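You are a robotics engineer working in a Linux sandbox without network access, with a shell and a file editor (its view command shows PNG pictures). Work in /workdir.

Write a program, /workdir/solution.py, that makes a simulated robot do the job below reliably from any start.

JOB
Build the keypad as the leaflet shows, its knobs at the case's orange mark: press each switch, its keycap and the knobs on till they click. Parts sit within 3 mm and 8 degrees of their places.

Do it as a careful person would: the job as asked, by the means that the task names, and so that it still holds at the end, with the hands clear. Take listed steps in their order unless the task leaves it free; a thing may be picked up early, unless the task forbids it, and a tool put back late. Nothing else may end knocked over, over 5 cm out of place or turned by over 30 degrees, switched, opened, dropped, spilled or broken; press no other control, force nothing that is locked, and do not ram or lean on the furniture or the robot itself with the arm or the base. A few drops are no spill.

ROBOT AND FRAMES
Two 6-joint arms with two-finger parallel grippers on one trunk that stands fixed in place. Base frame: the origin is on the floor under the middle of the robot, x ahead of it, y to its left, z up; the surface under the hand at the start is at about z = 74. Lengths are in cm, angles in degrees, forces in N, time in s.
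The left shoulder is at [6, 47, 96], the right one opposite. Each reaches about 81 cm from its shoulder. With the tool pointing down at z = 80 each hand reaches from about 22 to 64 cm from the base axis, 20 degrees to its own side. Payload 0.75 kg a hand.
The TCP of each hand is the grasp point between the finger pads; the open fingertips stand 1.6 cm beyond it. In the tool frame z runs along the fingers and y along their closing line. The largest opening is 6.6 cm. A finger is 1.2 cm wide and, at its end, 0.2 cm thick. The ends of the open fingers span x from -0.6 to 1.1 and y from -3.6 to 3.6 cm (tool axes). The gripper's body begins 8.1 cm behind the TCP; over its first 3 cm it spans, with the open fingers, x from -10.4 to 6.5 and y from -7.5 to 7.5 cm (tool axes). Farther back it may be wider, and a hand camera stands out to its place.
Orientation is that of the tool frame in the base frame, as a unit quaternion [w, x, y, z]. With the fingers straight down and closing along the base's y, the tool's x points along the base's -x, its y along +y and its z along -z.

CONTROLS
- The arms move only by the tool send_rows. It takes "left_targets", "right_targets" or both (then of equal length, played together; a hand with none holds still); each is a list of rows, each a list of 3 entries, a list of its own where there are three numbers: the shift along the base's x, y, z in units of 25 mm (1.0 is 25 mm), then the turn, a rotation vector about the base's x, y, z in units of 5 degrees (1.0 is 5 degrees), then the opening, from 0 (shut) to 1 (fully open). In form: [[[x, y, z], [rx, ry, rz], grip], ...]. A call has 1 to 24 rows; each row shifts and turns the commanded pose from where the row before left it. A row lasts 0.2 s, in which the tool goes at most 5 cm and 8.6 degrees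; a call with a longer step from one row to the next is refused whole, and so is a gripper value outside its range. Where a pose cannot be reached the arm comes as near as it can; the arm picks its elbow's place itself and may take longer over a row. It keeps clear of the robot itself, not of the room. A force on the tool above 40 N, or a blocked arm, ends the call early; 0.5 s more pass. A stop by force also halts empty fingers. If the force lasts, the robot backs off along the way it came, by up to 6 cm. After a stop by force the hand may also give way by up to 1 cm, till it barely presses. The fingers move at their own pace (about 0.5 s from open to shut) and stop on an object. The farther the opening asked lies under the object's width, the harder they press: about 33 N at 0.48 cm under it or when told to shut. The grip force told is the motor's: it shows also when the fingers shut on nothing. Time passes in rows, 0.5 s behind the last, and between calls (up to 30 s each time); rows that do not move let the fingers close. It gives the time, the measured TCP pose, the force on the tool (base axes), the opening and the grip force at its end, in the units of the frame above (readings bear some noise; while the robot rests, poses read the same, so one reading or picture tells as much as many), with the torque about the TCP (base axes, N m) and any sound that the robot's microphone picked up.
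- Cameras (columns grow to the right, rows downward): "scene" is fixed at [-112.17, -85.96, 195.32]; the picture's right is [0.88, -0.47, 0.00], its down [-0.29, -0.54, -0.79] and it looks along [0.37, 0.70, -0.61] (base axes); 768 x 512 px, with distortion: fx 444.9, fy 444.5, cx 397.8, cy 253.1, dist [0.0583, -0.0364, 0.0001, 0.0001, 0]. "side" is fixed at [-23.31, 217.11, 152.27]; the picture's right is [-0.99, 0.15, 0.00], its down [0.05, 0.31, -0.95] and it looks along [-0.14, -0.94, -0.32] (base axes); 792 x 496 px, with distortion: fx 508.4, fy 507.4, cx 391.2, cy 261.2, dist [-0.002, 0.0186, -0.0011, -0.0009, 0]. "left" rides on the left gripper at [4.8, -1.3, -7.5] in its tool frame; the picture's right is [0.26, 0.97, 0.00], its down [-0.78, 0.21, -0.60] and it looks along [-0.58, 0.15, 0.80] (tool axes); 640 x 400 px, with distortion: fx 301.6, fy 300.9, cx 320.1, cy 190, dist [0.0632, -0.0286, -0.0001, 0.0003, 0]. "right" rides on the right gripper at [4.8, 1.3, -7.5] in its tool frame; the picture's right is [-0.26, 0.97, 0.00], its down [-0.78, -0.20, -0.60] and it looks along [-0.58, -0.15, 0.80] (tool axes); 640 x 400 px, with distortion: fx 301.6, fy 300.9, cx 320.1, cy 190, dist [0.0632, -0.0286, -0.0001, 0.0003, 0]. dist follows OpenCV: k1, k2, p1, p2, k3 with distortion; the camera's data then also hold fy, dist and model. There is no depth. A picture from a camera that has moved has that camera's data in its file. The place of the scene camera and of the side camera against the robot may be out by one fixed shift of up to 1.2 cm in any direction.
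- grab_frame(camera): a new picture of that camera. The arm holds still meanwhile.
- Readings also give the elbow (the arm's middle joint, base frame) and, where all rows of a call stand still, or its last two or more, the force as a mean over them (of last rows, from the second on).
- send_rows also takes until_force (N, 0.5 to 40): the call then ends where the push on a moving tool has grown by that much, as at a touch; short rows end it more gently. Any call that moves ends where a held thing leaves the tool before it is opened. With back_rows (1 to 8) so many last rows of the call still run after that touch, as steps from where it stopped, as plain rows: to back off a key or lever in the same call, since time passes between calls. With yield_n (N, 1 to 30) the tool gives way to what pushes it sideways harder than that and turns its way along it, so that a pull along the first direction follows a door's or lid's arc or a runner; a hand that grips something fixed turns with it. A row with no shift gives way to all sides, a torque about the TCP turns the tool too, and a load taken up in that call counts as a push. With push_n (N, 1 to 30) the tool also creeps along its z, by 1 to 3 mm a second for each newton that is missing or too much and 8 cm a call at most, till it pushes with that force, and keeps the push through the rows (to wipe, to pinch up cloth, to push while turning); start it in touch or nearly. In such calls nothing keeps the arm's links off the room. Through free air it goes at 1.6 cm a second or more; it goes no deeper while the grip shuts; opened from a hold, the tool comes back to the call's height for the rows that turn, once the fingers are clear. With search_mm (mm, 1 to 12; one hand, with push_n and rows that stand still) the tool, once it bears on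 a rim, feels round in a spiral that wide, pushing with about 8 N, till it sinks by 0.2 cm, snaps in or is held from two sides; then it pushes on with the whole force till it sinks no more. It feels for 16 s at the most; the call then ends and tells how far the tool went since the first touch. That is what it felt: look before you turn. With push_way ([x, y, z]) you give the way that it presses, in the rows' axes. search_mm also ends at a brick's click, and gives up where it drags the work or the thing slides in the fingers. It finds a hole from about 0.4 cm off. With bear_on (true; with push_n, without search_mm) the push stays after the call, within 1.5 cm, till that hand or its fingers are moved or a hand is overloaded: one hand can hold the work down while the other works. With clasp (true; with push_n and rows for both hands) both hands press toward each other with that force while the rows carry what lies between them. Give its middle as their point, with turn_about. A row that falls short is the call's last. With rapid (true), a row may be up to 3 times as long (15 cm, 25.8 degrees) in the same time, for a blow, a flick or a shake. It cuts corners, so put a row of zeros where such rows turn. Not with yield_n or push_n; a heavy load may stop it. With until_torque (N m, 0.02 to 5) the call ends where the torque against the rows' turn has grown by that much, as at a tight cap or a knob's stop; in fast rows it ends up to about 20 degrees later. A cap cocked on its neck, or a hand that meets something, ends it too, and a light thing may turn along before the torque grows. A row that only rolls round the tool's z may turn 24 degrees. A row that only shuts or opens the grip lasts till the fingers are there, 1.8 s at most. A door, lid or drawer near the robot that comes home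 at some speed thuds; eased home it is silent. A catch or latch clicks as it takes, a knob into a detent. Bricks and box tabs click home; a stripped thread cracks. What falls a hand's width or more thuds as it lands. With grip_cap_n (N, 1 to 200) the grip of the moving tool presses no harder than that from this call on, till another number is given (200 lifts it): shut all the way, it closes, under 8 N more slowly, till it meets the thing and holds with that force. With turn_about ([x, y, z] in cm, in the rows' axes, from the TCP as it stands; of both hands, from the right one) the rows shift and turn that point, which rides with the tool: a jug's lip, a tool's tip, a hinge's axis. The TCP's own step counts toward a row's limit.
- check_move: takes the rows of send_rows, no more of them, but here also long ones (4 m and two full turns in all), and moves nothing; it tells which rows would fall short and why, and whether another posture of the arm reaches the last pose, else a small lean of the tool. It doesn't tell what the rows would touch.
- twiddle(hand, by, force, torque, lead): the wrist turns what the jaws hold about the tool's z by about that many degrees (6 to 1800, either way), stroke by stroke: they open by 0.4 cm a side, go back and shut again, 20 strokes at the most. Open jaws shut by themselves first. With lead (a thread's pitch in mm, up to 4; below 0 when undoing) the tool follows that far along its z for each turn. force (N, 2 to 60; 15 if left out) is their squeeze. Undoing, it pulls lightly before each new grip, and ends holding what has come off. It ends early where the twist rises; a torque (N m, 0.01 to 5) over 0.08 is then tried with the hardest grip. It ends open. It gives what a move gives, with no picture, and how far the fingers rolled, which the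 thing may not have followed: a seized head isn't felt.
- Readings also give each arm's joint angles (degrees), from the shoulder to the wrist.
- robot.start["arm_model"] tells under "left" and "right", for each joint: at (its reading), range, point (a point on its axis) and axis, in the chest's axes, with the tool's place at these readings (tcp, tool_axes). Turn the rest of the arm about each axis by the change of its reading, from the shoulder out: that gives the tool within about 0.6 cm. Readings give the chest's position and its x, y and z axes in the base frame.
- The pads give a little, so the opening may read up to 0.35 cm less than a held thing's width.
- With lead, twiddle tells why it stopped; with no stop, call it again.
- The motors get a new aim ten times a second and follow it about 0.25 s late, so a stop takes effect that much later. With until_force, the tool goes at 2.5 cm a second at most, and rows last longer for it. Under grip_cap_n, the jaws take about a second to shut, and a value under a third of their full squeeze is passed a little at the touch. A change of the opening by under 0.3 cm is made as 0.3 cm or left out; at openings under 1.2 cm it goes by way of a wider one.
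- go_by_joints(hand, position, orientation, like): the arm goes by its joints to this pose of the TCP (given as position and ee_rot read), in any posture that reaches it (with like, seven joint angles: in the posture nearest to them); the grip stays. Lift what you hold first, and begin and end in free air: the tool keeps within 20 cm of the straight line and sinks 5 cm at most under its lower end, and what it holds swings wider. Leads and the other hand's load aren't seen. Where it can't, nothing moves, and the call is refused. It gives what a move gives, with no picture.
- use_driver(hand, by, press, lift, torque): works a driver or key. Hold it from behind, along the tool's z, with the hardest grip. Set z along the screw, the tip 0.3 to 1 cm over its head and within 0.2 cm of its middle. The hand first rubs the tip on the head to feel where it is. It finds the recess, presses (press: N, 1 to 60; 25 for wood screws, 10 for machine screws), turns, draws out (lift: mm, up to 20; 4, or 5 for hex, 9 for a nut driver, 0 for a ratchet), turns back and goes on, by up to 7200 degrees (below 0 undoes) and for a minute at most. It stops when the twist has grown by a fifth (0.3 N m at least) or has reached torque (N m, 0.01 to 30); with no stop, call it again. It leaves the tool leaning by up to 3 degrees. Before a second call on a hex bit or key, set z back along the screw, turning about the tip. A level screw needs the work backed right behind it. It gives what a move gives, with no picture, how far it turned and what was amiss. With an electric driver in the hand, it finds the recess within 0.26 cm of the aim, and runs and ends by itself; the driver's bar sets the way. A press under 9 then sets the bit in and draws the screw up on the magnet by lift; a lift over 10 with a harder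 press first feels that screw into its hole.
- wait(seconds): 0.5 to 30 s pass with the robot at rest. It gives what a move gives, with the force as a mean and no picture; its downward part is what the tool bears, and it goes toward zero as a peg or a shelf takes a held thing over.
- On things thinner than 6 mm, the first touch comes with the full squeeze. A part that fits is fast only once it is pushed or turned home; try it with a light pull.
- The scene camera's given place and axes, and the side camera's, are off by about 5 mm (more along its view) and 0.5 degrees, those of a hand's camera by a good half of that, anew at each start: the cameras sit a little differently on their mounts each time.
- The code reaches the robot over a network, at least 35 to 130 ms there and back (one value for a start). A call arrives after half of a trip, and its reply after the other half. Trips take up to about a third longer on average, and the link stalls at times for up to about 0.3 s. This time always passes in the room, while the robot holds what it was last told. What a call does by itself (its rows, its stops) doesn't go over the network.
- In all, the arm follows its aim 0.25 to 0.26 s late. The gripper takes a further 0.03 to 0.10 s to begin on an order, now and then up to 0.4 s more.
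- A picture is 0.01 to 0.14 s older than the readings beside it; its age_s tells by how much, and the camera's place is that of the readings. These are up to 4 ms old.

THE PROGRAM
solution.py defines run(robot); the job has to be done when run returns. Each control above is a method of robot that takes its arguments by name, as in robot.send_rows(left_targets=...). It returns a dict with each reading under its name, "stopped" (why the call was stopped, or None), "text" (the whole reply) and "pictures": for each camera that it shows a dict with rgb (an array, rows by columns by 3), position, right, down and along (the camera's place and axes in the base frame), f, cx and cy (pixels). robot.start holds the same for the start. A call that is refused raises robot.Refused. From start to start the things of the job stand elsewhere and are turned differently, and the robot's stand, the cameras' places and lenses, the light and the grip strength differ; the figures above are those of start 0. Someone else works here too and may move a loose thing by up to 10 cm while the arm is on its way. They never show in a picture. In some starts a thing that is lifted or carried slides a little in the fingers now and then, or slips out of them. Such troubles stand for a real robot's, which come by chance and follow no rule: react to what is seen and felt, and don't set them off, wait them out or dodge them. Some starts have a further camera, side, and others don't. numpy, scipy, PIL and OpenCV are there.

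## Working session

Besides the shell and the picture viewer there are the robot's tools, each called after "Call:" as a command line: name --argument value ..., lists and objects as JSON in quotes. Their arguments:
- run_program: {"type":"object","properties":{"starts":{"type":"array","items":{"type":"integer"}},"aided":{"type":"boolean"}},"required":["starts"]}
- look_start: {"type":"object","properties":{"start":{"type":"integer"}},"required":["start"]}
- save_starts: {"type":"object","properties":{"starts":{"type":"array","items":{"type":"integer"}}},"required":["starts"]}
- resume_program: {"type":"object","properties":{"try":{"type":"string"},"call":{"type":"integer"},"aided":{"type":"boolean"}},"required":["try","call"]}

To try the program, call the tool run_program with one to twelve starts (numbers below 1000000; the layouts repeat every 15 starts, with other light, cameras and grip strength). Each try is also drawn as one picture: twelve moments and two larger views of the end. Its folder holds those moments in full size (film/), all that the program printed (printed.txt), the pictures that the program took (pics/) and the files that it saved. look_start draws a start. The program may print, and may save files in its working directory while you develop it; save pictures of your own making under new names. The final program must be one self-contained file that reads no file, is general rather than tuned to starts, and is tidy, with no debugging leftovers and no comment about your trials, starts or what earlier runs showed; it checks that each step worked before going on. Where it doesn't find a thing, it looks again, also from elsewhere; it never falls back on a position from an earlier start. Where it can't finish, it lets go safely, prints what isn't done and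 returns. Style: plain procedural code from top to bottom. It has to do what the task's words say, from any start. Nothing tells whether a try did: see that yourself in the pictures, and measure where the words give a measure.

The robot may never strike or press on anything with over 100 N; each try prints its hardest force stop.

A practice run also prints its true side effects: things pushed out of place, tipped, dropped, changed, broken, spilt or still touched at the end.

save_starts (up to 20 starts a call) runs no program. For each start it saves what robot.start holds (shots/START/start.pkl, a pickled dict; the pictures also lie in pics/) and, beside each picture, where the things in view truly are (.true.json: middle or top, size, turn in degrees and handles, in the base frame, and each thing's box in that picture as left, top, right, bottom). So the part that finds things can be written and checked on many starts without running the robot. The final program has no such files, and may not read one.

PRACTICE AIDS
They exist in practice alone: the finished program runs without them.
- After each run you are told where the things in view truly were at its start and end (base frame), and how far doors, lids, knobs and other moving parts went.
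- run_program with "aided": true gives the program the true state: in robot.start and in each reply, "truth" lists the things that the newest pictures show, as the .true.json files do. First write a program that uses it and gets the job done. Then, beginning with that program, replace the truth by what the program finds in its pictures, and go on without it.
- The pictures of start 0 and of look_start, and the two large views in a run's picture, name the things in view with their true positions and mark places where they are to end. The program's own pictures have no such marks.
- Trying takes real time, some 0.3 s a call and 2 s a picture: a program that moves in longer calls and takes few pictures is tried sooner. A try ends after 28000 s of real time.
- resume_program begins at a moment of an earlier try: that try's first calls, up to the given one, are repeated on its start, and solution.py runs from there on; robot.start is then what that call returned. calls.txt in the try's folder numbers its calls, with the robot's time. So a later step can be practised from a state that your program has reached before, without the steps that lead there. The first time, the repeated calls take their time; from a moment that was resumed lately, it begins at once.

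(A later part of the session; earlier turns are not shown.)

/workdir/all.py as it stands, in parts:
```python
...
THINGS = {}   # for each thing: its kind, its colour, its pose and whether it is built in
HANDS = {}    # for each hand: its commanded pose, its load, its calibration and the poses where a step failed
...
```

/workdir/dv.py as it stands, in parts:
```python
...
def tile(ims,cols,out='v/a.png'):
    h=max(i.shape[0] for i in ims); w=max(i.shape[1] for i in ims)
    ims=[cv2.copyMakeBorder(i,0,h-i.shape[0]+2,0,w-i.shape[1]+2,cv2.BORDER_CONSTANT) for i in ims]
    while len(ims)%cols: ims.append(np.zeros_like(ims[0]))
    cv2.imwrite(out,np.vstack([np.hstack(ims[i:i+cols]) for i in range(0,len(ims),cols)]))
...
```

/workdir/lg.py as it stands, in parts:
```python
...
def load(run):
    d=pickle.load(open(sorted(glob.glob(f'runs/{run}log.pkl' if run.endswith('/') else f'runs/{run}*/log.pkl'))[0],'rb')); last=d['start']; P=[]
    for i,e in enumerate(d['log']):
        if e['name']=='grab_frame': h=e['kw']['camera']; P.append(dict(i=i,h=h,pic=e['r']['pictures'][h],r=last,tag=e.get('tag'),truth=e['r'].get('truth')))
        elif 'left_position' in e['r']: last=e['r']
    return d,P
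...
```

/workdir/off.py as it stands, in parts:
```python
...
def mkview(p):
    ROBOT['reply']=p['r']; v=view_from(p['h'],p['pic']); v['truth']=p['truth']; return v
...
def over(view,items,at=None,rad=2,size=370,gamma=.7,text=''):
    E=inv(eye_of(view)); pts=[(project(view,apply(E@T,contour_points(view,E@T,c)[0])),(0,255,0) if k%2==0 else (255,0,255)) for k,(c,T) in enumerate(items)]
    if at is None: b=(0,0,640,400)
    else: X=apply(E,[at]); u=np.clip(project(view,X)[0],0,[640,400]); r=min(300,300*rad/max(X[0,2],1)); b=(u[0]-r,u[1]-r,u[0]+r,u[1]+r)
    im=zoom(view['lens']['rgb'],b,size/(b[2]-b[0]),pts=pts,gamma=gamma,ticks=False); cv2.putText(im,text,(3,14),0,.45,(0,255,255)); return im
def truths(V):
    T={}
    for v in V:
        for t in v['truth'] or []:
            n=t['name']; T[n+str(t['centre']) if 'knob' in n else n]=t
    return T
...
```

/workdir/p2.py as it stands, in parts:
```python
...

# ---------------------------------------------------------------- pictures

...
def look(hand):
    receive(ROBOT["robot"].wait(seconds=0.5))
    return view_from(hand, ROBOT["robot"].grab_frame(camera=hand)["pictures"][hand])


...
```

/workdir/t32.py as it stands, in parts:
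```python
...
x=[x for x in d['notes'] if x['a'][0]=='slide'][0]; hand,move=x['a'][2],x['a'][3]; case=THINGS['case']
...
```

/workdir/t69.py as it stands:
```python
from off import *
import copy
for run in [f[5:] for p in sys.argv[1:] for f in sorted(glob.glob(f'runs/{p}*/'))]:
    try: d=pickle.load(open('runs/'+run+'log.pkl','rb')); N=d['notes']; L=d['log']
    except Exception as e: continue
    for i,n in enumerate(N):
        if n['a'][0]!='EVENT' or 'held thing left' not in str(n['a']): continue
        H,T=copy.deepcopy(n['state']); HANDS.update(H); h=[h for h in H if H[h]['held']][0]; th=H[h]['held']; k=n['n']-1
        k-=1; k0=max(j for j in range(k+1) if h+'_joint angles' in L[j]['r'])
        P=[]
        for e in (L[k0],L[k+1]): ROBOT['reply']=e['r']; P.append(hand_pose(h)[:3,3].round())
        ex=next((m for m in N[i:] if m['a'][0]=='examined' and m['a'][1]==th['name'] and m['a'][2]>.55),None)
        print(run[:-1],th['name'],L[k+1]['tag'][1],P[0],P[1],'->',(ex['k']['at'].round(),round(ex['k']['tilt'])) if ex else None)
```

Call:
run_program --starts '[120,122,123,126,128,129,131,134]' --aided true

```text
start 120: the program ran to its end; ended at 2266 s after 1333 calls; force stops 0; side effects: none; picture: runs/051_start120/film.png
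truly, at the start (base frame, cm): keypad case middle [50.3, 6.7, 75.1], turned -123.0 degrees; keypad board middle [42.5, 31.4, 76.7], turned -112.0 degrees; switch plate middle [50.0, 28.4, 76.0], turned -112.0 degrees; red key switch middle [60.4, -20.0, 75.6], turned -95.0 degrees; yellow key switch middle [61.3, -9.3, 75.6], turned -95.0 degrees; green key switch middle [60.1, -23.6, 75.6], turned -95.0 degrees; blue key switch middle [61.0, -12.9, 75.6], turned -95.0 degrees; purple key switch middle [60.7, -16.4, 75.6], turned -95.0 degrees; red keycap middle [47.4, -10.3, 74.5], turned 129.0 degrees; yellow keycap middle [51.5, -11.9, 74.5], turned 167.0 degrees; green keycap middle [53.9, -6.9, 74.5], turned -24.0 degrees; blue keycap middle [54.3, -23.0, 74.5], turned 54.0 degrees; purple keycap middle [45.8, -17.0, 74.5], turned -3.0 degrees; brass knob middle [34.6, -15.3, 74.8], turned -86.0 degrees; brass knob middle [36.2, -21.8, 74.8], turned -85.0 degrees; switch holder middle [60.7, -16.4, 74.4], turned -95.0 degrees
truly, at the end (base frame, cm): keypad case middle [32.9, -2.1, 75.1], turned -41.0 degrees; keypad board middle [33.0, -2.1, 76.4], turned -41.0 degrees; switch plate middle [32.9, -2.1, 75.9], turned -41.0 degrees; red key switch middle [27.4, 2.8, 76.4], turned -42.0 degrees; yellow key switch middle [29.1, 1.3, 76.4], turned 138.0 degrees; green key switch middle [30.7, -0.1, 76.4], turned 49.0 degrees; blue key switch middle [67.3, -0.1, 74.8], turned 24.0 degrees; purple key switch middle [34.0, -3.0, 76.4], turned 49.0 degrees; red keycap middle [47.4, -10.3, 74.5], turned 129.0 degrees; yellow keycap middle [51.5, -11.9, 74.5], turned 167.0 degrees; green keycap middle [54.4, -6.3, 74.5], turned -48.0 degrees; blue keycap middle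 [54.3, -23.0, 74.5], turned 54.0 degrees; purple keycap middle [45.8, -17.0, 74.5], turned -3.0 degrees; brass knob middle [34.6, -15.3, 74.8], turned -86.0 degrees; brass knob middle [36.2, -21.8, 74.8], turned -85.0 degrees; plate rest middle [46.3, 29.9, 74.9], turned -112.0 degrees
A step failed: dropped switch
A step failed: dropped switch
A step failed: dropped switch
A step failed: stopped in row 15 (right hand): the held thing left the tool; the commanded pose is now the measured one
A step failed: the blue switch is out of reach
A step failed: the blue switch is out of reach
A step failed: the blue switch is out of reach
A step failed: the blue switch is out of reach
A step failed: the blue switch is out of reach
A step failed: the blue switch is out of reach
A step failed: the blue switch is out of reach
A step failed: the blue switch is out of reach
A step failed: the blue switch is out of reach
A step failed: the blue switch is out of reach
A step failed: the blue switch is out of reach
A step failed: the blue switch is out of reach
A step failed: the blue switch is out of reach
A step failed: the blue switch is out of reach
A step failed: the blue switch is out of reach
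A step failed: the blue switch is out of reach
A step failed: dropped switch
Not built in: blue switch, red cap, yellow cap, green cap, blue cap, purple cap, inner knob, outer knob
{'dropped switch': 4, 'stopped in row 15 (right hand): the held': 1, 'the blue switch is out of reach': 16} 434

start 122: the program ran to its end; ended at 2290 s after 1365 calls; force stops 0; side effects: none; picture: runs/051_start122/film.png
truly, at the start (base frame, cm): keypad case middle [45.5, 9.4, 75.1], turned 164.0 degrees; keypad board middle [39.2, 29.9, 76.7], turned -117.0 degrees; switch plate middle [46.3, 26.3, 76.0], turned -117.0 degrees; red key switch middle [62.4, -20.8, 75.6], turned -83.0 degrees; yellow key switch middle [61.2, -10.1, 75.6], turned -83.0 degrees; green key switch middle [62.8, -24.4, 75.6], turned -83.0 degrees; blue key switch middle [61.6, -13.7, 75.6], turned -83.0 degrees; purple key switch middle [62.0, -17.3, 75.6], turned -83.0 degrees; red keycap middle [46.4, -10.8, 74.5], turned 117.0 degrees; yellow keycap middle [40.6, -14.3, 74.5], turned 93.0 degrees; green keycap middle [55.0, -1.7, 74.5], turned 137.0 degrees; blue keycap middle [53.4, -34.9, 74.5], turned 6.0 degrees; purple keycap middle [52.7, -18.2, 74.5], turned -65.0 degrees; brass knob middle [47.4, -5.9, 74.8], turned -122.0 degrees; brass knob middle [29.5, -14.1, 74.8], turned 138.0 degrees; plate rest middle [42.8, 28.1, 74.9], turned -117.0 degrees
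truly, at the end (base frame, cm): keypad case middle [31.8, 0.4, 75.1], turned 129.0 degrees; keypad board middle [31.8, 0.4, 76.4], turned 129.0 degrees; switch plate middle [31.8, 0.4, 75.9], turned 129.0 degrees; red key switch middle [36.5, -5.3, 76.4], turned 39.0 degrees; yellow key switch middle [35.1, -3.6, 76.4], turned 129.0 degrees; green key switch middle [33.7, -1.9, 76.4], turned 128.0 degrees; blue key switch middle [32.3, -0.2, 76.4], turned 39.0 degrees; purple key switch middle [30.9, 1.5, 76.4], turned 39.0 degrees; red keycap middle [46.4, -10.8, 74.5], turned 117.0 degrees; yellow keycap middle [40.6, -14.3, 74.5], turned 93.0 degrees; green keycap middle [55.0, -1.7, 74.5], turned 137.0 degrees; blue keycap middle [53.4, -34.9, 74.5], turned 6.0 degrees; purple keycap middle [52.7, -18.2, 74.5], turned -65.0 degrees; brass knob middle [47.4, -5.9, 74.8], turned -122.0 degrees; brass knob middle [29.5, -14.1, 74.8], turned 138.0 degrees; plate rest middle [42.8, 28.1, 74.9], turned -117.0 degrees
A step failed: dropped switch
A step failed: dropped switch
A step failed: dropped switch
A step failed: dropped switch
A step failed: dropped switch
Not built in: red cap, yellow cap, green cap, blue cap, purple cap, inner knob, outer knob
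{'dropped switch': 5} 451

start 123: the program ran to its end; ended at 2275 s after 1372 calls; force stops 0; side effects: none; picture: runs/051_start123/film.png
truly, at the start (base frame, cm): keypad case middle [50.0, 12.3, 75.1], turned -28.0 degrees; keypad board middle [36.4, 30.2, 76.7], turned -56.0 degrees; switch plate middle [43.0, 34.8, 76.0], turned -56.0 degrees; red key switch middle [60.2, -20.8, 75.6], turned -93.0 degrees; yellow key switch middle [60.7, -10.0, 75.6], turned -93.0 degrees; green key switch middle [60.0, -24.4, 75.6], turned -93.0 degrees; blue key switch middle [60.5, -13.6, 75.6], turned -93.0 degrees; purple key switch middle [60.4, -17.2, 75.6], turned -93.0 degrees; red keycap middle [47.4, -9.7, 74.5], turned 98.0 degrees; yellow keycap middle [44.8, -21.3, 74.5], turned 103.0 degrees; green keycap middle [58.2, 0.3, 74.5], turned 110.0 degrees; blue keycap middle [47.1, -16.8, 74.5], turned -82.0 degrees; purple keycap middle [39.8, -19.3, 74.5], turned -73.0 degrees; brass knob middle [47.2, -4.1, 74.8], turned -9.0 degrees; brass knob middle [38.9, -4.3, 74.8], turned -19.0 degrees; plate rest middle [39.7, 32.5, 74.9], turned -56.0 degrees
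truly, at the end (base frame, cm): keypad case middle [30.7, -3.4, 75.1], turned 67.0 degrees; keypad board middle [30.7, -3.4, 76.4], turned 67.0 degrees; switch plate middle [30.6, -3.4, 75.9], turned 67.0 degrees; yellow keycap middle [44.8, -21.3, 74.5], turned 103.0 degrees; blue keycap middle [47.1, -16.8, 74.5], turned -82.0 degrees; purple keycap middle [39.8, -19.3, 74.5], turned -73.0 degrees; brass knob middle [47.2, -4.1, 74.8], turned -9.0 degrees; brass knob middle [38.9, -4.3, 74.8], turned -19.0 degrees; plate rest middle [39.7, 32.5, 74.9], turned -56.0 degrees; gold thumb nut middle [46.0, 70.0, 74.6], turned -90.0 degrees; lithium cell middle [53.8, 67.3, 77.6], turned -90.0 degrees; lithium cell middle [59.2, 67.3, 77.6], turned -90.0 degrees; lithium cell middle [53.8, 72.5, 77.6], turned -90.0 degrees; cell block middle [56.5, 72.5, 74.8], turned -90.0 degrees; switch holder middle [59.8, -17.6, 74.4], turned -94.0 degrees; lithium cell middle [59.2, 72.5, 77.6], turned -90.0 degrees
A step failed: dropped switch
A step failed: the right hand can't get down to its place
A step failed: the red switch isn't where it was
A step failed: dropped switch
A step failed: dropped switch
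A step failed: dropped switch
A step failed: dropped switch
Not built in: red cap, yellow cap, green cap, blue cap, purple cap, inner knob, outer knob
{'dropped switch': 5, "the right hand can't get down to its pla": 1, "the red switch isn't where it was": 1} 427

start 126: the program ran to its end; ended at 3528 s after 1881 calls; force stops 0; side effects: none; picture: runs/051_start126/film.png
truly, at the start (base frame, cm): keypad case middle [46.5, 6.2, 75.1], turned -163.0 degrees; keypad board middle [56.0, 30.6, 76.7], turned -78.0 degrees; switch plate middle [63.8, 32.3, 76.0], turned -78.0 degrees; yellow key switch middle [62.9, -7.2, 75.6], turned -81.0 degrees; green key switch middle [65.1, -21.5, 75.6], turned -81.0 degrees; red keycap middle [37.6, -2.6, 74.5], turned -147.0 degrees; yellow keycap middle [58.4, -22.3, 74.5], turned -105.0 degrees; green keycap middle [42.8, -5.6, 74.5], turned 73.0 degrees; blue keycap middle [47.4, -34.5, 74.5], turned -75.0 degrees; purple keycap middle [46.9, -11.0, 74.5], turned 8.0 degrees; brass knob middle [29.9, -2.7, 74.8], turned -69.0 degrees; brass knob middle [55.9, -6.7, 74.8], turned -114.0 degrees; switch holder middle [64.0, -14.4, 74.4], turned -81.0 degrees; plate rest middle [59.9, 31.4, 74.9], turned -78.0 degrees
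truly, at the end (base frame, cm): keypad case middle [28.9, 12.0, 75.1], turned 103.0 degrees; keypad board middle [29.0, 12.0, 76.4], turned 103.0 degrees; switch plate middle [28.9, 12.0, 75.9], turned 103.0 degrees; yellow key switch middle [30.1, 6.9, 76.4], turned -168.0 degrees; green key switch middle [72.4, -16.5, 74.8], turned 45.0 degrees; blue key switch middle [29.1, 11.2, 76.4], turned -167.0 degrees; purple key switch middle [28.6, 13.4, 76.4], turned 103.0 degrees; red keycap middle [37.6, -2.6, 74.5], turned -147.0 degrees; yellow keycap middle [58.4, -22.3, 74.5], turned -105.0 degrees; green keycap middle [42.8, -5.6, 74.5], turned 73.0 degrees; blue keycap middle [47.4, -34.5, 74.5], turned -75.0 degrees; purple keycap middle [46.9, -11.0, 74.5], turned 8.0 degrees; brass knob middle [29.9, -2.7, 74.8], turned -69.0 degrees; brass knob middle [55.9, -6.7, 74.8], turned -114.0 degrees; gold thumb nut middle [46.0, 70.0, 74.6], turned -90.0 degrees; lithium cell middle [53.8, 67.3, 77.6], turned -90.0 degrees
A step failed: dropped switch
A step failed: dropped switch
A step failed: dropped switch
A step failed: the right hand can't get down to its place
A step failed: the left hand can't get down to its place
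A step failed: the right hand can't get down to its place
A step failed: the right hand can't get down to its place
A step failed: the left hand can't get down to its place
A step failed: the green switch isn't where it was
A step failed: the right hand can't get down to its place
A step failed: the left hand can't get down to its place
A step failed: the green switch isn't where it was
A step failed: the green switch isn't where it was
A step failed: the left hand can't get down to its place
A step failed: the right hand can't get down to its place
A step failed: the green switch isn't where it was
A step failed: dropped switch
A step failed: dropped switch
Not built in: green switch, red cap, yellow cap, green cap, blue cap, purple cap, inner knob, outer knob
{'dropped switch': 5, "the right hand can't get down to its pla": 5, "the left hand can't get down to its plac": 4, "the green switch isn't where it was": 4} 492

start 128: the program ran to its end; ended at 2650 s after 1480 calls; force stops 0; side effects: none; picture: runs/051_start128/film.png
truly, at the start (base frame, cm): keypad case middle [51.7, 8.7, 75.1], turned -57.0 degrees; keypad board middle [43.8, 34.1, 76.7], turned -65.0 degrees; switch plate middle [51.0, 37.5, 76.0], turned -65.0 degrees; red key switch middle [60.0, -16.3, 75.6], turned -81.0 degrees; yellow key switch middle [58.4, -5.6, 75.6], turned -81.0 degrees; green key switch middle [60.6, -19.9, 75.6], turned -81.0 degrees; blue key switch middle [58.9, -9.2, 75.6], turned -81.0 degrees; purple key switch middle [59.5, -12.8, 75.6], turned -81.0 degrees; red keycap middle [33.4, 1.8, 74.5], turned 9.0 degrees; yellow keycap middle [35.8, -15.0, 74.5], turned -97.0 degrees; green keycap middle [49.7, -5.5, 74.5], turned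 -121.0 degrees; blue keycap middle [62.0, -26.8, 74.5], turned -165.0 degrees; purple keycap middle [51.5, -22.7, 74.5], turned -97.0 degrees; brass knob middle [40.7, -8.8, 74.8], turned -166.0 degrees; brass knob middle [28.5, -16.9, 74.8], turned 129.0 degrees; plate rest middle [47.4, 35.8, 74.9], turned -65.0 degrees
truly, at the end (base frame, cm): keypad case middle [30.7, 0.9, 75.1], turned -80.0 degrees; keypad board middle [30.7, 1.0, 76.4], turned -80.0 degrees; switch plate middle [30.7, 1.0, 75.9], turned -80.0 degrees; red key switch middle [29.5, 8.3, 76.4], turned -80.0 degrees; yellow key switch middle [29.9, 6.1, 76.4], turned 10.0 degrees; green key switch middle [30.2, 3.9, 76.4], turned -80.0 degrees; blue key switch middle [30.6, 1.8, 76.4], turned -171.0 degrees; purple key switch middle [31.0, -0.4, 76.4], turned -81.0 degrees; red keycap middle [32.4, 18.1, 74.5], turned -150.0 degrees; yellow keycap middle [35.8, -15.0, 74.5], turned -97.0 degrees; green keycap middle [49.7, -5.5, 74.5], turned -121.0 degrees; blue keycap middle [62.0, -26.8, 74.5], turned -165.0 degrees; purple keycap middle [51.5, -22.7, 74.5], turned -97.0 degrees; brass knob middle [40.7, -8.8, 74.8], turned -166.0 degrees; brass knob middle [28.5, -16.9, 74.8], turned 129.0 degrees; plate rest middle [47.4, 35.8, 74.9], turned -65.0 degrees
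A step failed: dropped switch
A step failed: dropped switch
A step failed: dropped switch
A step failed: dropped switch
A step failed: dropped switch
Not built in: red cap, yellow cap, green cap, blue cap, purple cap, inner knob, outer knob
{'dropped switch': 5} 417

start 129: the program ran to its end; ended at 2056 s after 1216 calls; force stops 0; side effects: none; picture: runs/051_start129/film.png
truly, at the start (base frame, cm): keypad case middle [52.0, 4.7, 75.1], turned -131.0 degrees; keypad board middle [41.8, 28.7, 76.7], turned -93.0 degrees; switch plate middle [49.8, 28.3, 76.0], turned -93.0 degrees; red key switch middle [59.5, -25.1, 75.6], turned -90.0 degrees; yellow key switch middle [59.5, -14.3, 75.6], turned -90.0 degrees; green key switch middle [59.5, -28.7, 75.6], turned -90.0 degrees; blue key switch middle [59.5, -17.9, 75.6], turned -90.0 degrees; purple key switch middle [59.5, -21.5, 75.6], turned -90.0 degrees; red keycap middle [37.6, -12.3, 74.5], turned 46.0 degrees; yellow keycap middle [49.2, -22.4, 74.5], turned 158.0 degrees; green keycap middle [53.2, -12.6, 74.5], turned -9.0 degrees; blue keycap middle [43.8, -32.1, 74.5], turned -107.0 degrees; purple keycap middle [46.7, -7.9, 74.5], turned -127.0 degrees; brass knob middle [35.5, -2.7, 74.8], turned -130.0 degrees; brass knob middle [42.5, -12.2, 74.8], turned -166.0 degrees; plate rest middle [45.8, 28.5, 74.9], turned -93.0 degrees
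truly, at the end (base frame, cm): keypad case middle [32.7, -2.3, 75.1], turned -179.0 degrees; keypad board middle [32.7, -2.3, 76.4], turned -179.0 degrees; switch plate middle [32.7, -2.3, 75.9], turned -179.0 degrees; red key switch middle [40.1, -2.2, 76.4], turned 91.0 degrees; yellow key switch middle [37.9, -2.2, 76.4], turned -89.0 degrees; green key switch middle [35.7, -2.2, 76.4], turned 1.0 degrees; blue key switch middle [33.5, -2.3, 76.4], turned 90.0 degrees; purple key switch middle [31.3, -2.3, 76.4], turned 91.0 degrees; red keycap middle [37.6, -12.3, 74.5], turned 46.0 degrees; yellow keycap middle [48.8, -22.0, 74.5], turned 150.0 degrees; green keycap middle [53.2, -12.6, 74.5], turned -9.0 degrees; blue keycap middle [43.8, -32.1, 74.5], turned -107.0 degrees; purple keycap middle [46.7, -7.9, 74.5], turned -127.0 degrees; brass knob middle [32.2, -12.0, 74.8], turned 21.0 degrees; brass knob middle [42.5, -12.2, 74.8], turned -166.0 degrees; plate rest middle [45.8, 28.5, 74.9], turned -93.0 degrees
A step failed: dropped switch
A step failed: dropped switch
A step failed: dropped switch
A step failed: dropped switch
A step failed: dropped switch
Not built in: red cap, yellow cap, green cap, blue cap, purple cap, inner knob, outer knob
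{'dropped switch': 5} 461

start 131: the program ran to its end; ended at 2427 s after 1414 calls; force stops 0; side effects: none; picture: runs/051_start131/film.png
truly, at the start (base frame, cm): keypad case middle [52.7, 14.5, 75.1], turned 165.0 degrees; keypad board middle [40.2, 35.2, 76.7], turned -96.0 degrees; switch plate middle [48.2, 34.3, 76.0], turned -96.0 degrees; red key switch middle [60.2, -22.4, 75.6], turned -86.0 degrees; yellow key switch middle [59.6, -11.6, 75.6], turned -86.0 degrees; green key switch middle [60.5, -26.0, 75.6], turned -86.0 degrees; blue key switch middle [59.8, -15.2, 75.6], turned -86.0 degrees; purple key switch middle [60.0, -18.8, 75.6], turned -86.0 degrees; red keycap middle [37.5, -6.9, 74.5], turned -173.0 degrees; yellow keycap middle [46.9, -19.6, 74.5], turned 107.0 degrees; green keycap middle [55.1, 5.8, 74.5], turned 128.0 degrees; blue keycap middle [61.9, -31.8, 74.5], turned 113.0 degrees; purple keycap middle [51.9, -5.2, 74.5], turned 107.0 degrees; brass knob middle [40.2, 1.7, 74.8], turned -9.0 degrees; brass knob middle [41.2, -14.3, 74.8], turned -11.0 degrees; switch holder middle [60.0, -18.8, 74.4], turned -86.0 degrees
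truly, at the end (base frame, cm): keypad case middle [30.1, 3.5, 75.1], turned -102.0 degrees; keypad board middle [30.2, 3.5, 76.4], turned -102.0 degrees; switch plate middle [30.2, 3.5, 75.9], turned -102.0 degrees; red key switch middle [31.7, 10.8, 76.4], turned -12.0 degrees; yellow key switch middle [31.2, 8.6, 76.4], turned 79.0 degrees; green key switch middle [30.8, 6.4, 76.4], turned -11.0 degrees; blue key switch middle [30.3, 4.3, 76.4], turned -12.0 degrees; purple key switch middle [29.9, 2.1, 76.4], turned 167.0 degrees; red keycap middle [37.5, -6.9, 74.5], turned -173.0 degrees; yellow keycap middle [39.9, -23.7, 74.5], turned 101.0 degrees; green keycap middle [55.0, 5.9, 74.5], turned 120.0 degrees; blue keycap middle [62.1, -32.2, 74.5], turned 129.0 degrees; purple keycap middle [51.9, -5.2, 74.5], turned 107.0 degrees; brass knob middle [40.2, 1.7, 74.8], turned -9.0 degrees; brass knob middle [41.2, -14.3, 74.8], turned -11.0 degrees; plate rest middle [44.2, 34.7, 74.9], turned -96.0 degrees
A step failed: dropped switch
A step failed: dropped switch
A step failed: the green switch isn't where it was
A step failed: dropped switch
A step failed: dropped switch
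A step failed: dropped switch
Not built in: red cap, yellow cap, green cap, blue cap, purple cap, inner knob, outer knob
{'dropped switch': 5, "the green switch isn't where it was": 1} 421

start 134: the program ran to its end; ended at 3705 s after 2097 calls; force stops 0; side effects: none; picture: runs/051_start134/film.png
truly, at the start (base frame, cm): keypad case middle [50.3, 6.9, 75.1], turned -4.0 degrees; keypad board middle [49.5, 37.1, 76.7], turned -101.0 degrees; switch plate middle [57.4, 35.6, 76.0], turned -101.0 degrees; red key switch middle [58.7, -23.5, 75.6], turned -80.0 degrees; yellow key switch middle [56.9, -12.8, 75.6], turned -80.0 degrees; green key switch middle [59.3, -27.0, 75.6], turned -80.0 degrees; blue key switch middle [57.5, -16.4, 75.6], turned -80.0 degrees; purple key switch middle [58.1, -19.9, 75.6], turned -80.0 degrees; red keycap middle [43.3, -2.7, 74.5], turned -167.0 degrees; yellow keycap middle [43.8, -24.5, 74.5], turned 1.0 degrees; green keycap middle [52.7, -3.9, 74.5], turned 38.0 degrees; blue keycap middle [62.2, -35.4, 74.5], turned 27.0 degrees; purple keycap middle [50.2, -18.8, 74.5], turned 77.0 degrees; brass knob middle [49.5, -13.9, 74.8], turned 172.0 degrees; brass knob middle [40.9, -9.1, 74.8], turned 175.0 degrees; switch holder middle [58.1, -19.9, 74.4], turned -80.0 degrees
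truly, at the end (base frame, cm): keypad case middle [31.1, 0.4, 75.1], turned 94.0 degrees; keypad board middle [31.1, 0.4, 76.4], turned 95.0 degrees; switch plate middle [31.2, 0.4, 75.9], turned 94.0 degrees; red key switch middle [31.7, -7.0, 76.4], turned -84.0 degrees; yellow key switch middle [31.6, -4.8, 76.4], turned -175.0 degrees; green key switch middle [31.4, -2.6, 76.4], turned 96.0 degrees; blue key switch middle [31.2, -0.4, 76.4], turned 5.0 degrees; purple key switch middle [49.0, -17.1, 74.8], turned 78.0 degrees; red keycap middle [43.3, -2.7, 74.5], turned -167.0 degrees; yellow keycap middle [43.8, -24.5, 74.5], turned 1.0 degrees; green keycap middle [52.7, -3.9, 74.5], turned 38.0 degrees; blue keycap middle [62.2, -35.4, 74.5], turned 27.0 degrees; purple keycap middle [50.0, -18.9, 74.5], turned 78.0 degrees; brass knob middle [49.5, -13.9, 74.8], turned 172.0 degrees; brass knob middle [40.9, -9.1, 74.8], turned 175.0 degrees; plate rest middle [53.4, 36.4, 74.9], turned -101.0 degrees
A step failed: dropped switch
A step failed: dropped switch
A step failed: dropped switch
A step failed: the green switch isn't where it was
A step failed: the right hand can't get down to its place
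A step failed: the green switch isn't where it was
A step failed: dropped switch
A step failed: dropped switch
A step failed: the purple switch isn't where it was
A step failed: the right hand can't get down to its place
A step failed: the right hand can't get down to its place
A step failed: the right hand can't get down to its place
A step failed: the purple switch isn't where it was
A step failed: the purple switch isn't where it was
A step failed: the left hand can't get down to its place
A step failed: the right hand can't get down to its place
A step failed: the purple switch isn't where it was
A step failed: the left hand can't get down to its place
A step failed: the right hand can't get down to its place
Not built in: purple switch, red cap, yellow cap, green cap, blue cap, purple cap, inner knob, outer knob
{'dropped switch': 5, "the green switch isn't where it was": 2, "the right hand can't get down to its pla": 6, "the purple switch isn't where it was": 4, "the left hand can't get down to its plac": 2} 568
```

```bash
cd /workdir; python t69.py 051; cat nt.py; python nt.py 051_start126/ 'TROUBLE|aside|examined|begin|grip|plan' | awk '/begin.*green/,/begin.*blue/' | cut -c1-170
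```

```text
051_start120 blue switch rise [ 62. -13.  76.] [ 61. -14.  83.] -> (array([68., -0., 75.]), 97)
# python nt.py RUN [regex] [from] [to] : print notes
import sys,re,numpy as np,lg
np.set_printoptions(precision=2,suppress=True,linewidth=200)
def fm(v):
    if isinstance(v,(float,np.floating)): return '%.2f'%v
    if isinstance(v,(list,tuple,np.ndarray)): return '['+' '.join(fm(x) for x in v)+']'
    return str(v)
TN=lambda n:{'case':'keypad case','board':'keypad board','plate':'switch plate'}.get(n) or ('brass knob' if 'knob' in n else n.replace(' switch',' key switch').replace(' cap',' keycap'))
def rel(d,n,name):
    c=None;ts=[]
    for e in d['log'][:n]:
        tr=e['r'].get('truth') or []
        c=next((t for t in tr if t['name']=='keypad case'),c); ts=[t for t in tr if t['name']==TN(name)] or ts
    if not c: return ''
    o='case '+fm(c['centre'][:2])+' %d '%c['yaw']
    for t in ts:
        z=(complex(*t['centre'][:2])-complex(*c['centre'][:2]))*np.exp(-1j*np.radians(c['yaw'])); o+=fm([z.real,z.imag,*t['foot_top_z']])+' yaw %d tilt %d '%((t['yaw']-c['yaw']+180)%360-180,t['tilt'])
    return o
def line(d,i):
    x=d['notes'][i]; s='#%d c%d '%(i,x['n'])+' '.join(map(fm,x['a']))+' '+' '.join(k+'='+fm(v) for k,v in x['k'].items() if k!='show' and fm(v))
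    return s+(rel(d,x['n'],x['a'][1]) if x['a'][0]=='truth' else '')
if __name__=='__main__':
    d,P=lg.load(sys.argv[1]); A=sys.argv[2:]+[None]*3
    for i in range(len(d['notes']))[int(A[1] or 0):int(A[2]) if A[2] else None]:
        s=line(d,i)
        if re.search(A[0] or '',s): print(s)
#153 c637 begin green switch 
#154 c637 plan green switch 1.73 right 
#157 c651 grip green switch width=1.46 lean=-21.00
#160 c659 TROUBLE dropped switch 
#172 c723 examined green switch 0.55 3 at=[29.37 9.05 76.35] tilt=180.00 yaw=15.00 lift=0.17
#174 c723 aside green switch 82.52 right at=[45.00 -0.66 75.06] tilt=110.00 yaw=90.00
#181 c758 TROUBLE the right hand can't get down to its place 
#182 c764 aside green switch 84.86 left at=[35.43 11.67 75.06] tilt=110.00 yaw=30.00
#189 c800 TROUBLE the left hand can't get down to its place 
#190 c806 aside green switch 84.55 right at=[45.00 -0.66 75.06] tilt=110.00 yaw=90.00
#197 c841 TROUBLE the right hand can't get down to its place 
#198 c847 aside green switch 86.23 right at=[32.43 -8.67 75.06] tilt=110.00 yaw=-30.00
#205 c882 TROUBLE the right hand can't get down to its place 
#206 c888 aside green switch 84.69 left at=[35.43 11.67 75.06] tilt=110.00 yaw=30.00
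#213 c924 TROUBLE the left hand can't get down to its place 
#214 c930 aside green switch 86.56 right at=[45.00 -0.66 75.06] tilt=110.00 yaw=90.00
#216 c935 TROUBLE the green switch isn't where it was 
#228 c999 examined green switch 0.55 3 at=[29.39 9.08 76.37] tilt=180.00 yaw=12.67 lift=0.15
#230 c999 aside green switch 86.64 right at=[32.43 -8.67 75.06] tilt=110.00 yaw=-30.00
#237 c1034 TROUBLE the right hand can't get down to its place 
#238 c1040 aside green switch 86.69 left at=[35.43 11.67 75.06] tilt=110.00 yaw=30.00
#245 c1076 TROUBLE the left hand can't get down to its place 
#246 c1082 aside green switch 87.85 left at=[39.33 9.57 75.06] tilt=110.00 yaw=-120.00
#248 c1086 TROUBLE the green switch isn't where it was 
#260 c1150 examined inner knob 0.75 2 at=[55.69 -6.75 74.05] tilt=0.00 yaw=-7.00 lift=-0.11
#262 c1166 examined blue cap 0.82 3 at=[47.17 -34.54 74.02] tilt=0.00 yaw=15.00 lift=-0.05
#264 c1180 examined green switch 0.55 3 at=[29.38 9.04 76.39] tilt=180.00 yaw=11.50 lift=0.13
#266 c1180 aside green switch 88.58 right at=[45.00 -0.66 75.06] tilt=110.00 yaw=90.00
#268 c1185 TROUBLE the green switch isn't where it was 
#280 c1249 examined green switch 0.55 3 at=[29.41 9.10 76.34] tilt=180.00 yaw=7.00 lift=0.18
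#282 c1249 aside green switch 88.59 left at=[35.43 11.67 75.06] tilt=110.00 yaw=30.00
#289 c1284 TROUBLE the left hand can't get down to its place 
#290 c1290 aside green switch 88.62 right at=[32.43 -8.67 75.06] tilt=110.00 yaw=-30.00
#297 c1325 TROUBLE the right hand can't get down to its place 
#298 c1331 aside green switch 89.59 left at=[39.33 9.57 75.06] tilt=110.00 yaw=-120.00
#300 c1337 TROUBLE the green switch isn't where it was 
#301 c1342 begin blue switch 
```

```bash
cd /workdir && python nt.py 051_start134/ 'TROUBLE|aside|examined|begin|grip|plan|descend' | awk '/begin.*purple/,/xxx/' | cut -c1-150 | head -48
```

```text
#312 c1293 begin purple switch 
#313 c1293 plan purple switch 0.32 right 
#315 c1303 descend right 0 miss=[0.00 -0.04 0.01]
#316 c1305 grip purple switch width=1.45 lean=-6.00
#320 c1313 TROUBLE dropped switch 
#330 c1375 examined purple switch 0.47 2 at=[49.10 -17.60 74.93] tilt=97.00 yaw=172.00 lift=-0.06
#332 c1390 examined purple switch 0.56 3 at=[30.61 1.54 76.44] tilt=180.00 yaw=4.67 lift=0.08
#334 c1390 aside purple switch 83.19 right at=[42.00 2.34 75.06] tilt=110.00 yaw=90.00
#336 c1395 TROUBLE the purple switch isn't where it was 
#346 c1460 examined purple switch 0.45 2 at=[49.08 -17.61 74.80] tilt=97.00 yaw=168.50 lift=0.07
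#348 c1476 examined purple switch 0.56 3 at=[30.65 1.55 76.41] tilt=180.00 yaw=2.33 lift=0.11
#350 c1476 aside purple switch 83.73 right at=[32.43 -14.67 75.06] tilt=110.00 yaw=-30.00
#352 c1486 descend right 0 miss=[-0.13 -0.32 -0.85]
#353 c1492 descend right 1 miss=[0.08 0.05 -0.83]
#354 c1498 descend right 2 miss=[0.00 -0.02 -0.81]
#355 c1504 descend right 3 miss=[-0.02 -0.04 -0.83]
#356 c1510 descend right 4 miss=[-0.02 -0.11 -0.86]
#357 c1511 TROUBLE the right hand can't get down to its place 
#358 c1517 aside purple switch 85.06 right at=[42.00 2.34 75.06] tilt=110.00 yaw=90.00
#360 c1528 descend right 0 miss=[-0.06 -0.35 -0.83]
#361 c1534 descend right 1 miss=[0.12 -0.09 -0.83]
#362 c1540 descend right 2 miss=[-0.07 0.10 -0.84]
#363 c1546 descend right 3 miss=[-0.00 -0.10 -0.85]
#364 c1552 descend right 4 miss=[-0.01 0.07 -0.84]
#365 c1553 TROUBLE the right hand can't get down to its place 
#366 c1559 aside purple switch 85.46 right at=[32.43 -14.67 75.06] tilt=110.00 yaw=-30.00
#368 c1570 descend right 0 miss=[-0.10 -0.30 -0.86]
#369 c1576 descend right 1 miss=[0.04 -0.02 -0.85]
#370 c1582 descend right 2 miss=[0.02 -0.06 -0.82]
#371 c1588 descend right 3 miss=[-0.09 -0.08 -0.84]
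#372 c1594 descend right 4 miss=[0.12 -0.01 -0.83]
#373 c1595 TROUBLE the right hand can't get down to its place 
#374 c1601 aside purple switch 87.11 right at=[42.00 2.34 75.06] tilt=110.00 yaw=90.00
#376 c1606 TROUBLE the purple switch isn't where it was 
#386 c1670 examined purple switch 0.46 2 at=[49.09 -17.63 74.81] tilt=97.00 yaw=166.75 lift=0.06
#388 c1685 examined purple switch 0.54 3 at=[30.64 1.52 76.42] tilt=180.00 yaw=2.33 lift=0.10
#399 c1742 examined purple switch 0.38 3 at=[49.17 -17.69 74.87] tilt=97.00 yaw=157.00 lift=-0.00
#401 c1758 examined purple switch 0.57 3 at=[30.64 1.52 76.41] tilt=180.00 yaw=2.33 lift=0.11
#403 c1758 aside purple switch 86.47 left at=[42.00 3.66 75.06] tilt=110.00 yaw=-90.00
#405 c1763 TROUBLE the purple switch isn't where it was 
#415 c1828 examined purple switch 0.38 3 at=[49.10 -17.78 74.93] tilt=97.00 yaw=173.00 lift=-0.07
#417 c1844 examined purple switch 0.56 3 at=[30.68 1.51 76.38] tilt=180.00 yaw=-0.00 lift=0.14
#419 c1844 aside purple switch 85.79 left at=[32.34 15.00 75.06] tilt=110.00 yaw=-0.00
#421 c1853 descend left 0 miss=[-0.01 0.18 -0.61]
#422 c1859 descend left 1 miss=[-0.13 0.02 -0.62]
#423 c1865 descend left 2 miss=[0.09 0.15 -0.62]
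#424 c1871 descend left 3 miss=[-0.07 -0.02 -0.62]
#425 c1877 descend left 4 miss=[0.05 0.08 -0.61]
```

```bash
cd /workdir && cat > t71.py <<'E'
# the views of an examination: RUN note
from off import *
import copy,off
def setup(run,i):
    d,P=lg.load(run); N=d['notes']; x=N[i]; H,T=copy.deepcopy(x['state']); HANDS.update(H); THINGS.update(T)
    k=next(k for k,p in enumerate(P) if p['pic'] is [e for e in d['log'][:x['n']] if e['name']=='grab_frame'][-1]['r']['pictures'].get(p['h']))
    return x,[mkview(p) for p in P[k-2:k+1]]
if __name__=='__main__':
    ims=[]
    for a in sys.argv[1:]:
        run,i=a.split(':'); x,V=setup(run.replace('_','_start')+'/',int(i)); pose=x['k']['show'] and None
        ims+=[over(v,[],x['k']['at'],3.5,400) for v in V]; print([t for n,t in truths(V).items() if x['a'][1].split()[0] in n])
    tile(ims,3)
E
python t71.py 051_134:330 051_134:399 051_134:332; for r in runs/051*; do python nt.py ${r#runs/}/ examined | awk '{printf "%s/%s ", $6, substr($11,6,3)}'; echo; done
```

```text
[{'name': 'purple key switch', 'centre': [49.0, -17.1, 74.8], 'size': [1.6, 1.6, 1.8], 'yaw': 78.0, 'tilt': 97, 'foot_top_z': [73.9, 75.7]}, {'name': 'purple keycap', 'centre': [50.0, -18.9, 74.5], 'size': [1.8, 1.8, 1.1], 'yaw': 78.0, 'tilt': 0, 'foot_top_z': [74.0, 75.1]}]
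[{'name': 'purple key switch', 'centre': [49.0, -17.1, 74.8], 'size': [1.6, 1.6, 1.8], 'yaw': 78.0, 'tilt': 97, 'foot_top_z': [73.9, 75.7]}, {'name': 'purple keycap', 'centre': [50.0, -18.9, 74.5], 'size': [1.8, 1.8, 1.1], 'yaw': 78.0, 'tilt': 0, 'foot_top_z': [74.0, 75.1]}]
[{'name': 'purple key switch', 'centre': [49.0, -17.1, 74.8], 'size': [1.6, 1.6, 1.8], 'yaw': 78.0, 'tilt': 97, 'foot_top_z': [73.9, 75.7]}, {'name': 'purple keycap', 'centre': [50.0, -18.9, 74.5], 'size': [1.8, 1.8, 1.1], 'yaw': 78.0, 'tilt': 0, 'foot_top_z': [74.0, 75.1]}]
0.70/136 0.75/80. 0.84/20. 0.78/97. 0.72/0.0 0.72/20. 0.66/97. 0.78/20. 0.73/0.0 0.75/97. 0.63/97. 0.64/97. 0.70/20. 
0.76/136 0.82/0.0 0.77/80. 0.87/20. 0.74/97. 0.82/0.0 0.82/20. 0.81/0.0 0.80/97. 0.85/20. 0.82/0.0 0.81/0.0 0.78/97. 0.88/20. 0.78/0.0 
0.54/80. 0.83/0.0 0.56/180 0.84/0.0 0.56/80. 0.79/97. 0.87/20. 0.81/0.0 0.84/0.0 0.75/97. 0.80/20. 0.83/0.0 0.70/97. 0.84/20. 0.82/0.0 
0.64/0.0 0.89/0.0 0.75/97. 0.64/0.0 0.78/97. 0.83/20. 0.55/180 0.55/180 0.75/0.0 0.82/0.0 0.55/180 0.55/180 0.54/180 0.83/20. 0.56/180 0.87/0.0 0.69/97. 0.52/180 0.62/97. 0.71/20. 
0.85/0.0 0.80/80. 0.69/0.0 0.86/20. 0.78/97. 0.78/97. 0.78/80. 0.80/20. 0.69/97. 0.79/20. 0.82/0.0 0.73/97. 0.85/20. 0.68/97. 0.62/97. 0.75/20. 
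0.82/0.0 0.83/97. 0.79/97. 0.89/20. 0.83/0.0 0.79/80. 0.84/20. 0.82/20. 0.91/0.0 0.86/0.0 
0.85/20. 0.64/20. 0.87/0.0 0.86/0.0 0.65/97. 0.78/97. 0.87/0.0 0.65/20. 0.79/97. 0.84/20. 0.86/20. 0.86/20. 0.72/97. 0.74/20. 
0.85/0.0 0.75/136 0.72/97. 0.75/20. 0.52/97. 0.62/180 0.54/97. 0.57/180 0.55/97. 0.70/97. 0.77/20. 0.78/20. 0.47/97. 0.56/180 0.45/97. 0.56/180 0.46/97. 0.54/180 0.38/97. 0.57/180 0.38/97. 0.56/180 0.44/97. 0.55/180 
```

View /workdir/v/a.png

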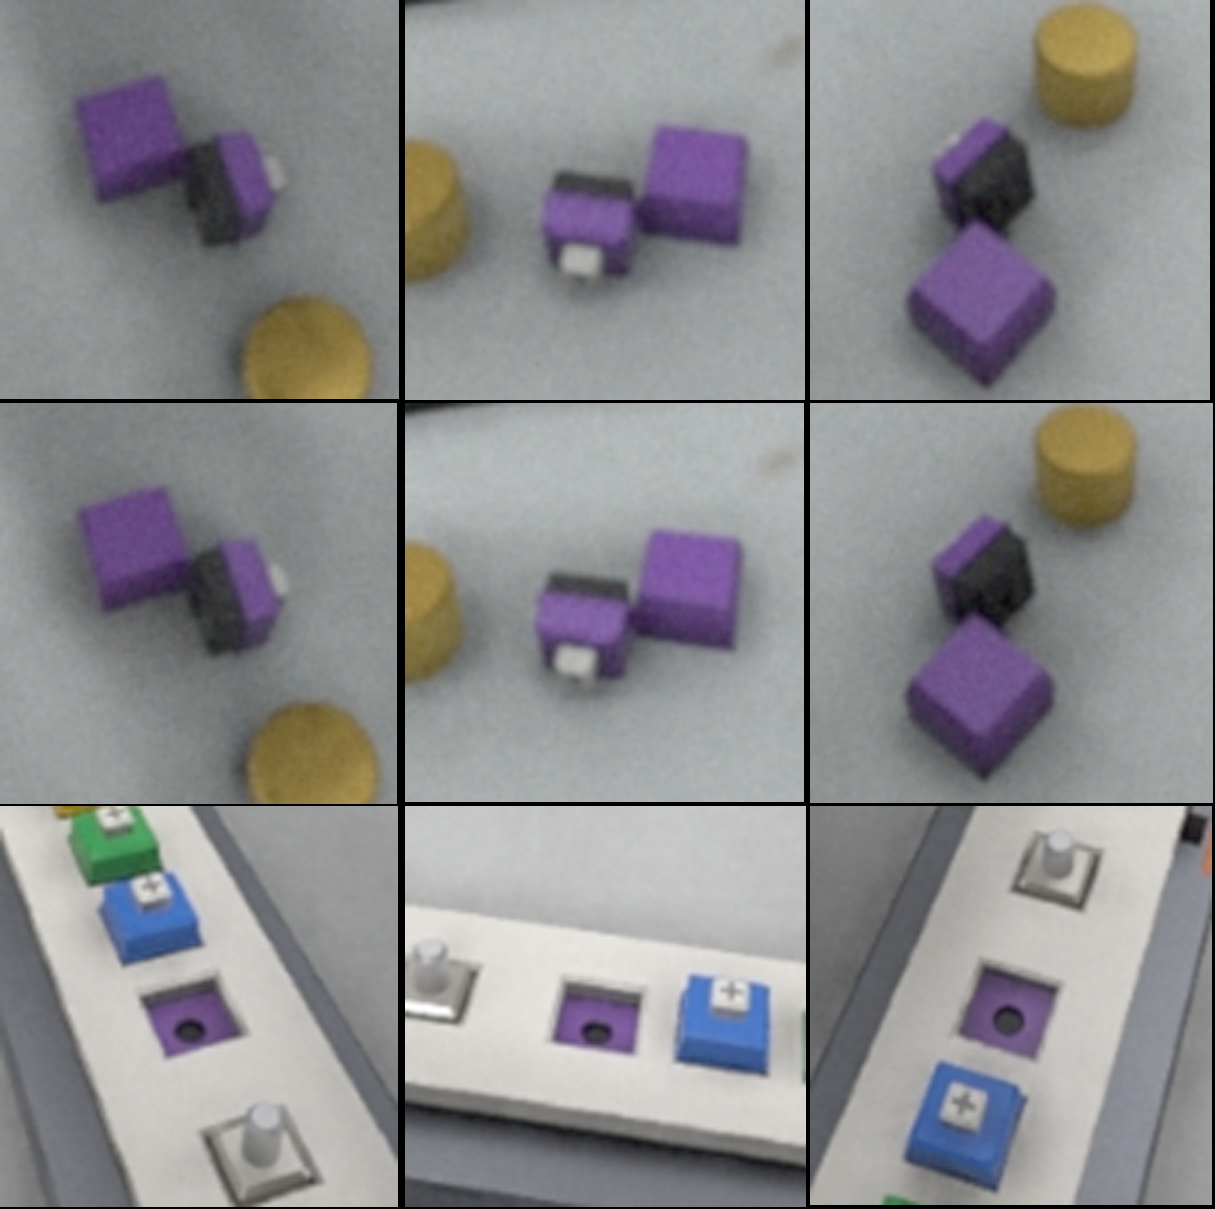

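```bash
cd /workdir && python nt.py 051_start123/ 'TROUBLE|aside|examined|grip|fit red sw' | head -16 | cut -c1-150; python nt.py 051_start134/ 'TROUBLE|aside|examined|grip|fit green sw|begin' | awk '/begin.*green/,/begin.*blue/' | cut -c1-150; python nt.py 051_start131/ 'TROUBLE|aside|examined|grip|fit green sw|begin' | awk '/begin.*green/,/begin.*blue/' | cut -c1-150
```

```text
#9 c88 fit red switch True n=89 sup=0.93 moved=[-0.02 -0.01 -0.00] yaw=-2.91 tilt=0.00
#24 c107 grip case width=6.18 lean=0.00
#32 c140 grip board width=3.92 lean=-3.00
#44 c194 grip plate width=3.92 lean=-3.00
#53 c231 fit red switch True n=89 sup=1.00 moved=[0.05 -0.02 0.00] yaw=-0.12 tilt=0.00
#55 c238 grip red switch width=1.33 lean=-12.00
#58 c245 TROUBLE dropped switch 
#72 c306 examined red switch 0.54 3 at=[58.29 -19.65 75.65] tilt=80.00 yaw=58.83 lift=-0.08
#74 c322 examined outer knob 0.83 3 at=[46.62 -4.29 74.03] tilt=0.00 yaw=-4.67 lift=-0.09
#76 c336 examined red switch 0.56 3 at=[27.26 -10.37 76.50] tilt=180.00 yaw=67.00 lift=0.02
#78 c336 aside red switch 82.36 right at=[32.43 -14.67 75.06] tilt=110.00 yaw=-30.00
#79 c340 fit red switch True n=58 sup=1.00 moved=[0.05 0.03 0.00] yaw=0.74 tilt=0.00
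#85 c370 TROUBLE the right hand can't get down to its place 
#86 c376 aside red switch 82.50 right at=[41.67 -26.43 75.06] tilt=110.00 yaw=-60.00
#87 c382 fit red switch False n=84 sup=0.58 moved=[0.30 -0.23 -0.00] yaw=-0.66 tilt=0.00
#88 c382 TROUBLE the red switch isn't where it was 
#168 c688 begin green switch 
#170 c693 fit green switch True n=89 sup=1.00 moved=[0.08 -0.03 0.00] yaw=1.03 tilt=0.00
#173 c706 grip green switch width=1.45 lean=3.00
#176 c713 TROUBLE dropped switch 
#188 c777 examined green switch 0.52 3 at=[49.33 -17.09 74.93] tilt=97.00 yaw=180.00 lift=-0.07
#190 c791 examined green switch 0.62 3 at=[30.95 -2.75 76.47] tilt=180.00 yaw=4.67 lift=0.05
#192 c791 aside green switch 83.15 right at=[38.43 -20.67 75.06] tilt=110.00 yaw=-30.00
#193 c795 fit green switch False n=94 sup=0.44 moved=[-0.01 -0.37 0.00] yaw=0.89 tilt=0.00
#194 c795 TROUBLE the green switch isn't where it was 
#206 c860 examined green switch 0.54 3 at=[49.30 -17.04 74.95] tilt=97.00 yaw=-176.50 lift=-0.09
#208 c874 examined green switch 0.57 3 at=[30.93 -2.78 76.50] tilt=180.00 yaw=4.67 lift=0.02
#210 c874 aside green switch 83.24 right at=[32.67 -14.43 75.06] tilt=110.00 yaw=-60.00
#211 c879 fit green switch True n=60 sup=0.83 moved=[0.03 0.01 0.00] yaw=2.58 tilt=0.00
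#217 c909 TROUBLE the right hand can't get down to its place 
#218 c914 aside green switch 84.86 right at=[38.43 -20.67 75.06] tilt=110.00 yaw=-30.00
#219 c919 fit green switch False n=94 sup=0.53 moved=[0.02 -0.39 0.00] yaw=1.78 tilt=0.00
#220 c919 TROUBLE the green switch isn't where it was 
#232 c983 examined green switch 0.55 3 at=[49.31 -17.10 75.02] tilt=97.00 yaw=180.00 lift=-0.16
#234 c983 aside green switch 11.47 right at=[45.00 -18.24 74.24] tilt=20.00 yaw=90.00
#235 c988 fit green switch True n=94 sup=0.85 moved=[-0.01 -0.01 -0.00] yaw=-1.65 tilt=0.00
#238 c1001 grip green switch width=1.65 lean=64.00
#243 c1036 examined green switch 0.70 3 at=[44.39 -17.95 74.92] tilt=97.00 yaw=-0.00 lift=-0.05
#244 c1036 aside green switch 14.15 right at=[45.00 -18.35 74.32] tilt=30.00 yaw=90.00
#245 c1041 fit green switch True n=96 sup=0.93 moved=[0.01 -0.01 -0.00] yaw=0.81 tilt=0.00
#247 c1048 grip green switch width=1.45 lean=73.00
#252 c1083 examined green switch 0.77 3 at=[45.14 -18.52 74.24] tilt=20.00 yaw=-90.00 lift=0.00
#254 c1088 fit green switch True n=82 sup=1.00 moved=[0.02 0.00 -0.00] yaw=-1.01 tilt=0.00
#258 c1107 grip green switch width=1.41 lean=-8.00
#273 c1153 begin blue switch 
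#169 c721 begin green switch 
#171 c727 fit green switch False n=89 sup=0.70 moved=[-0.07 -0.07 -0.00] yaw=-2.99 tilt=0.00
#172 c727 TROUBLE the green switch isn't where it was 
#184 c792 examined green switch 0.65 3 at=[61.27 -30.88 74.59] tilt=20.00 yaw=138.50 lift=-0.35
#187 c798 fit green switch True n=89 sup=0.89 moved=[0.25 -0.21 -0.00] yaw=-1.28 tilt=0.00
#189 c805 grip green switch width=1.46 lean=7.00
#193 c812 TROUBLE dropped switch 
#205 c874 examined green switch 0.79 3 at=[60.13 -31.17 75.06] tilt=97.00 yaw=-120.00 lift=-0.19
#207 c874 aside green switch 11.60 right at=[51.00 -30.24 74.24] tilt=20.00 yaw=90.00
#208 c880 fit green switch True n=96 sup=0.98 moved=[-0.01 0.05 -0.00] yaw=0.91 tilt=0.00
#211 c893 grip green switch width=1.46 lean=64.00
#216 c928 examined green switch 0.84 3 at=[50.88 -30.35 74.37] tilt=20.00 yaw=90.00 lift=-0.13
#218 c933 fit green switch True n=89 sup=1.00 moved=[-0.03 -0.01 -0.00] yaw=0.00 tilt=0.00
#220 c940 grip green switch width=1.34 lean=-7.00
#235 c992 begin blue switch 
```

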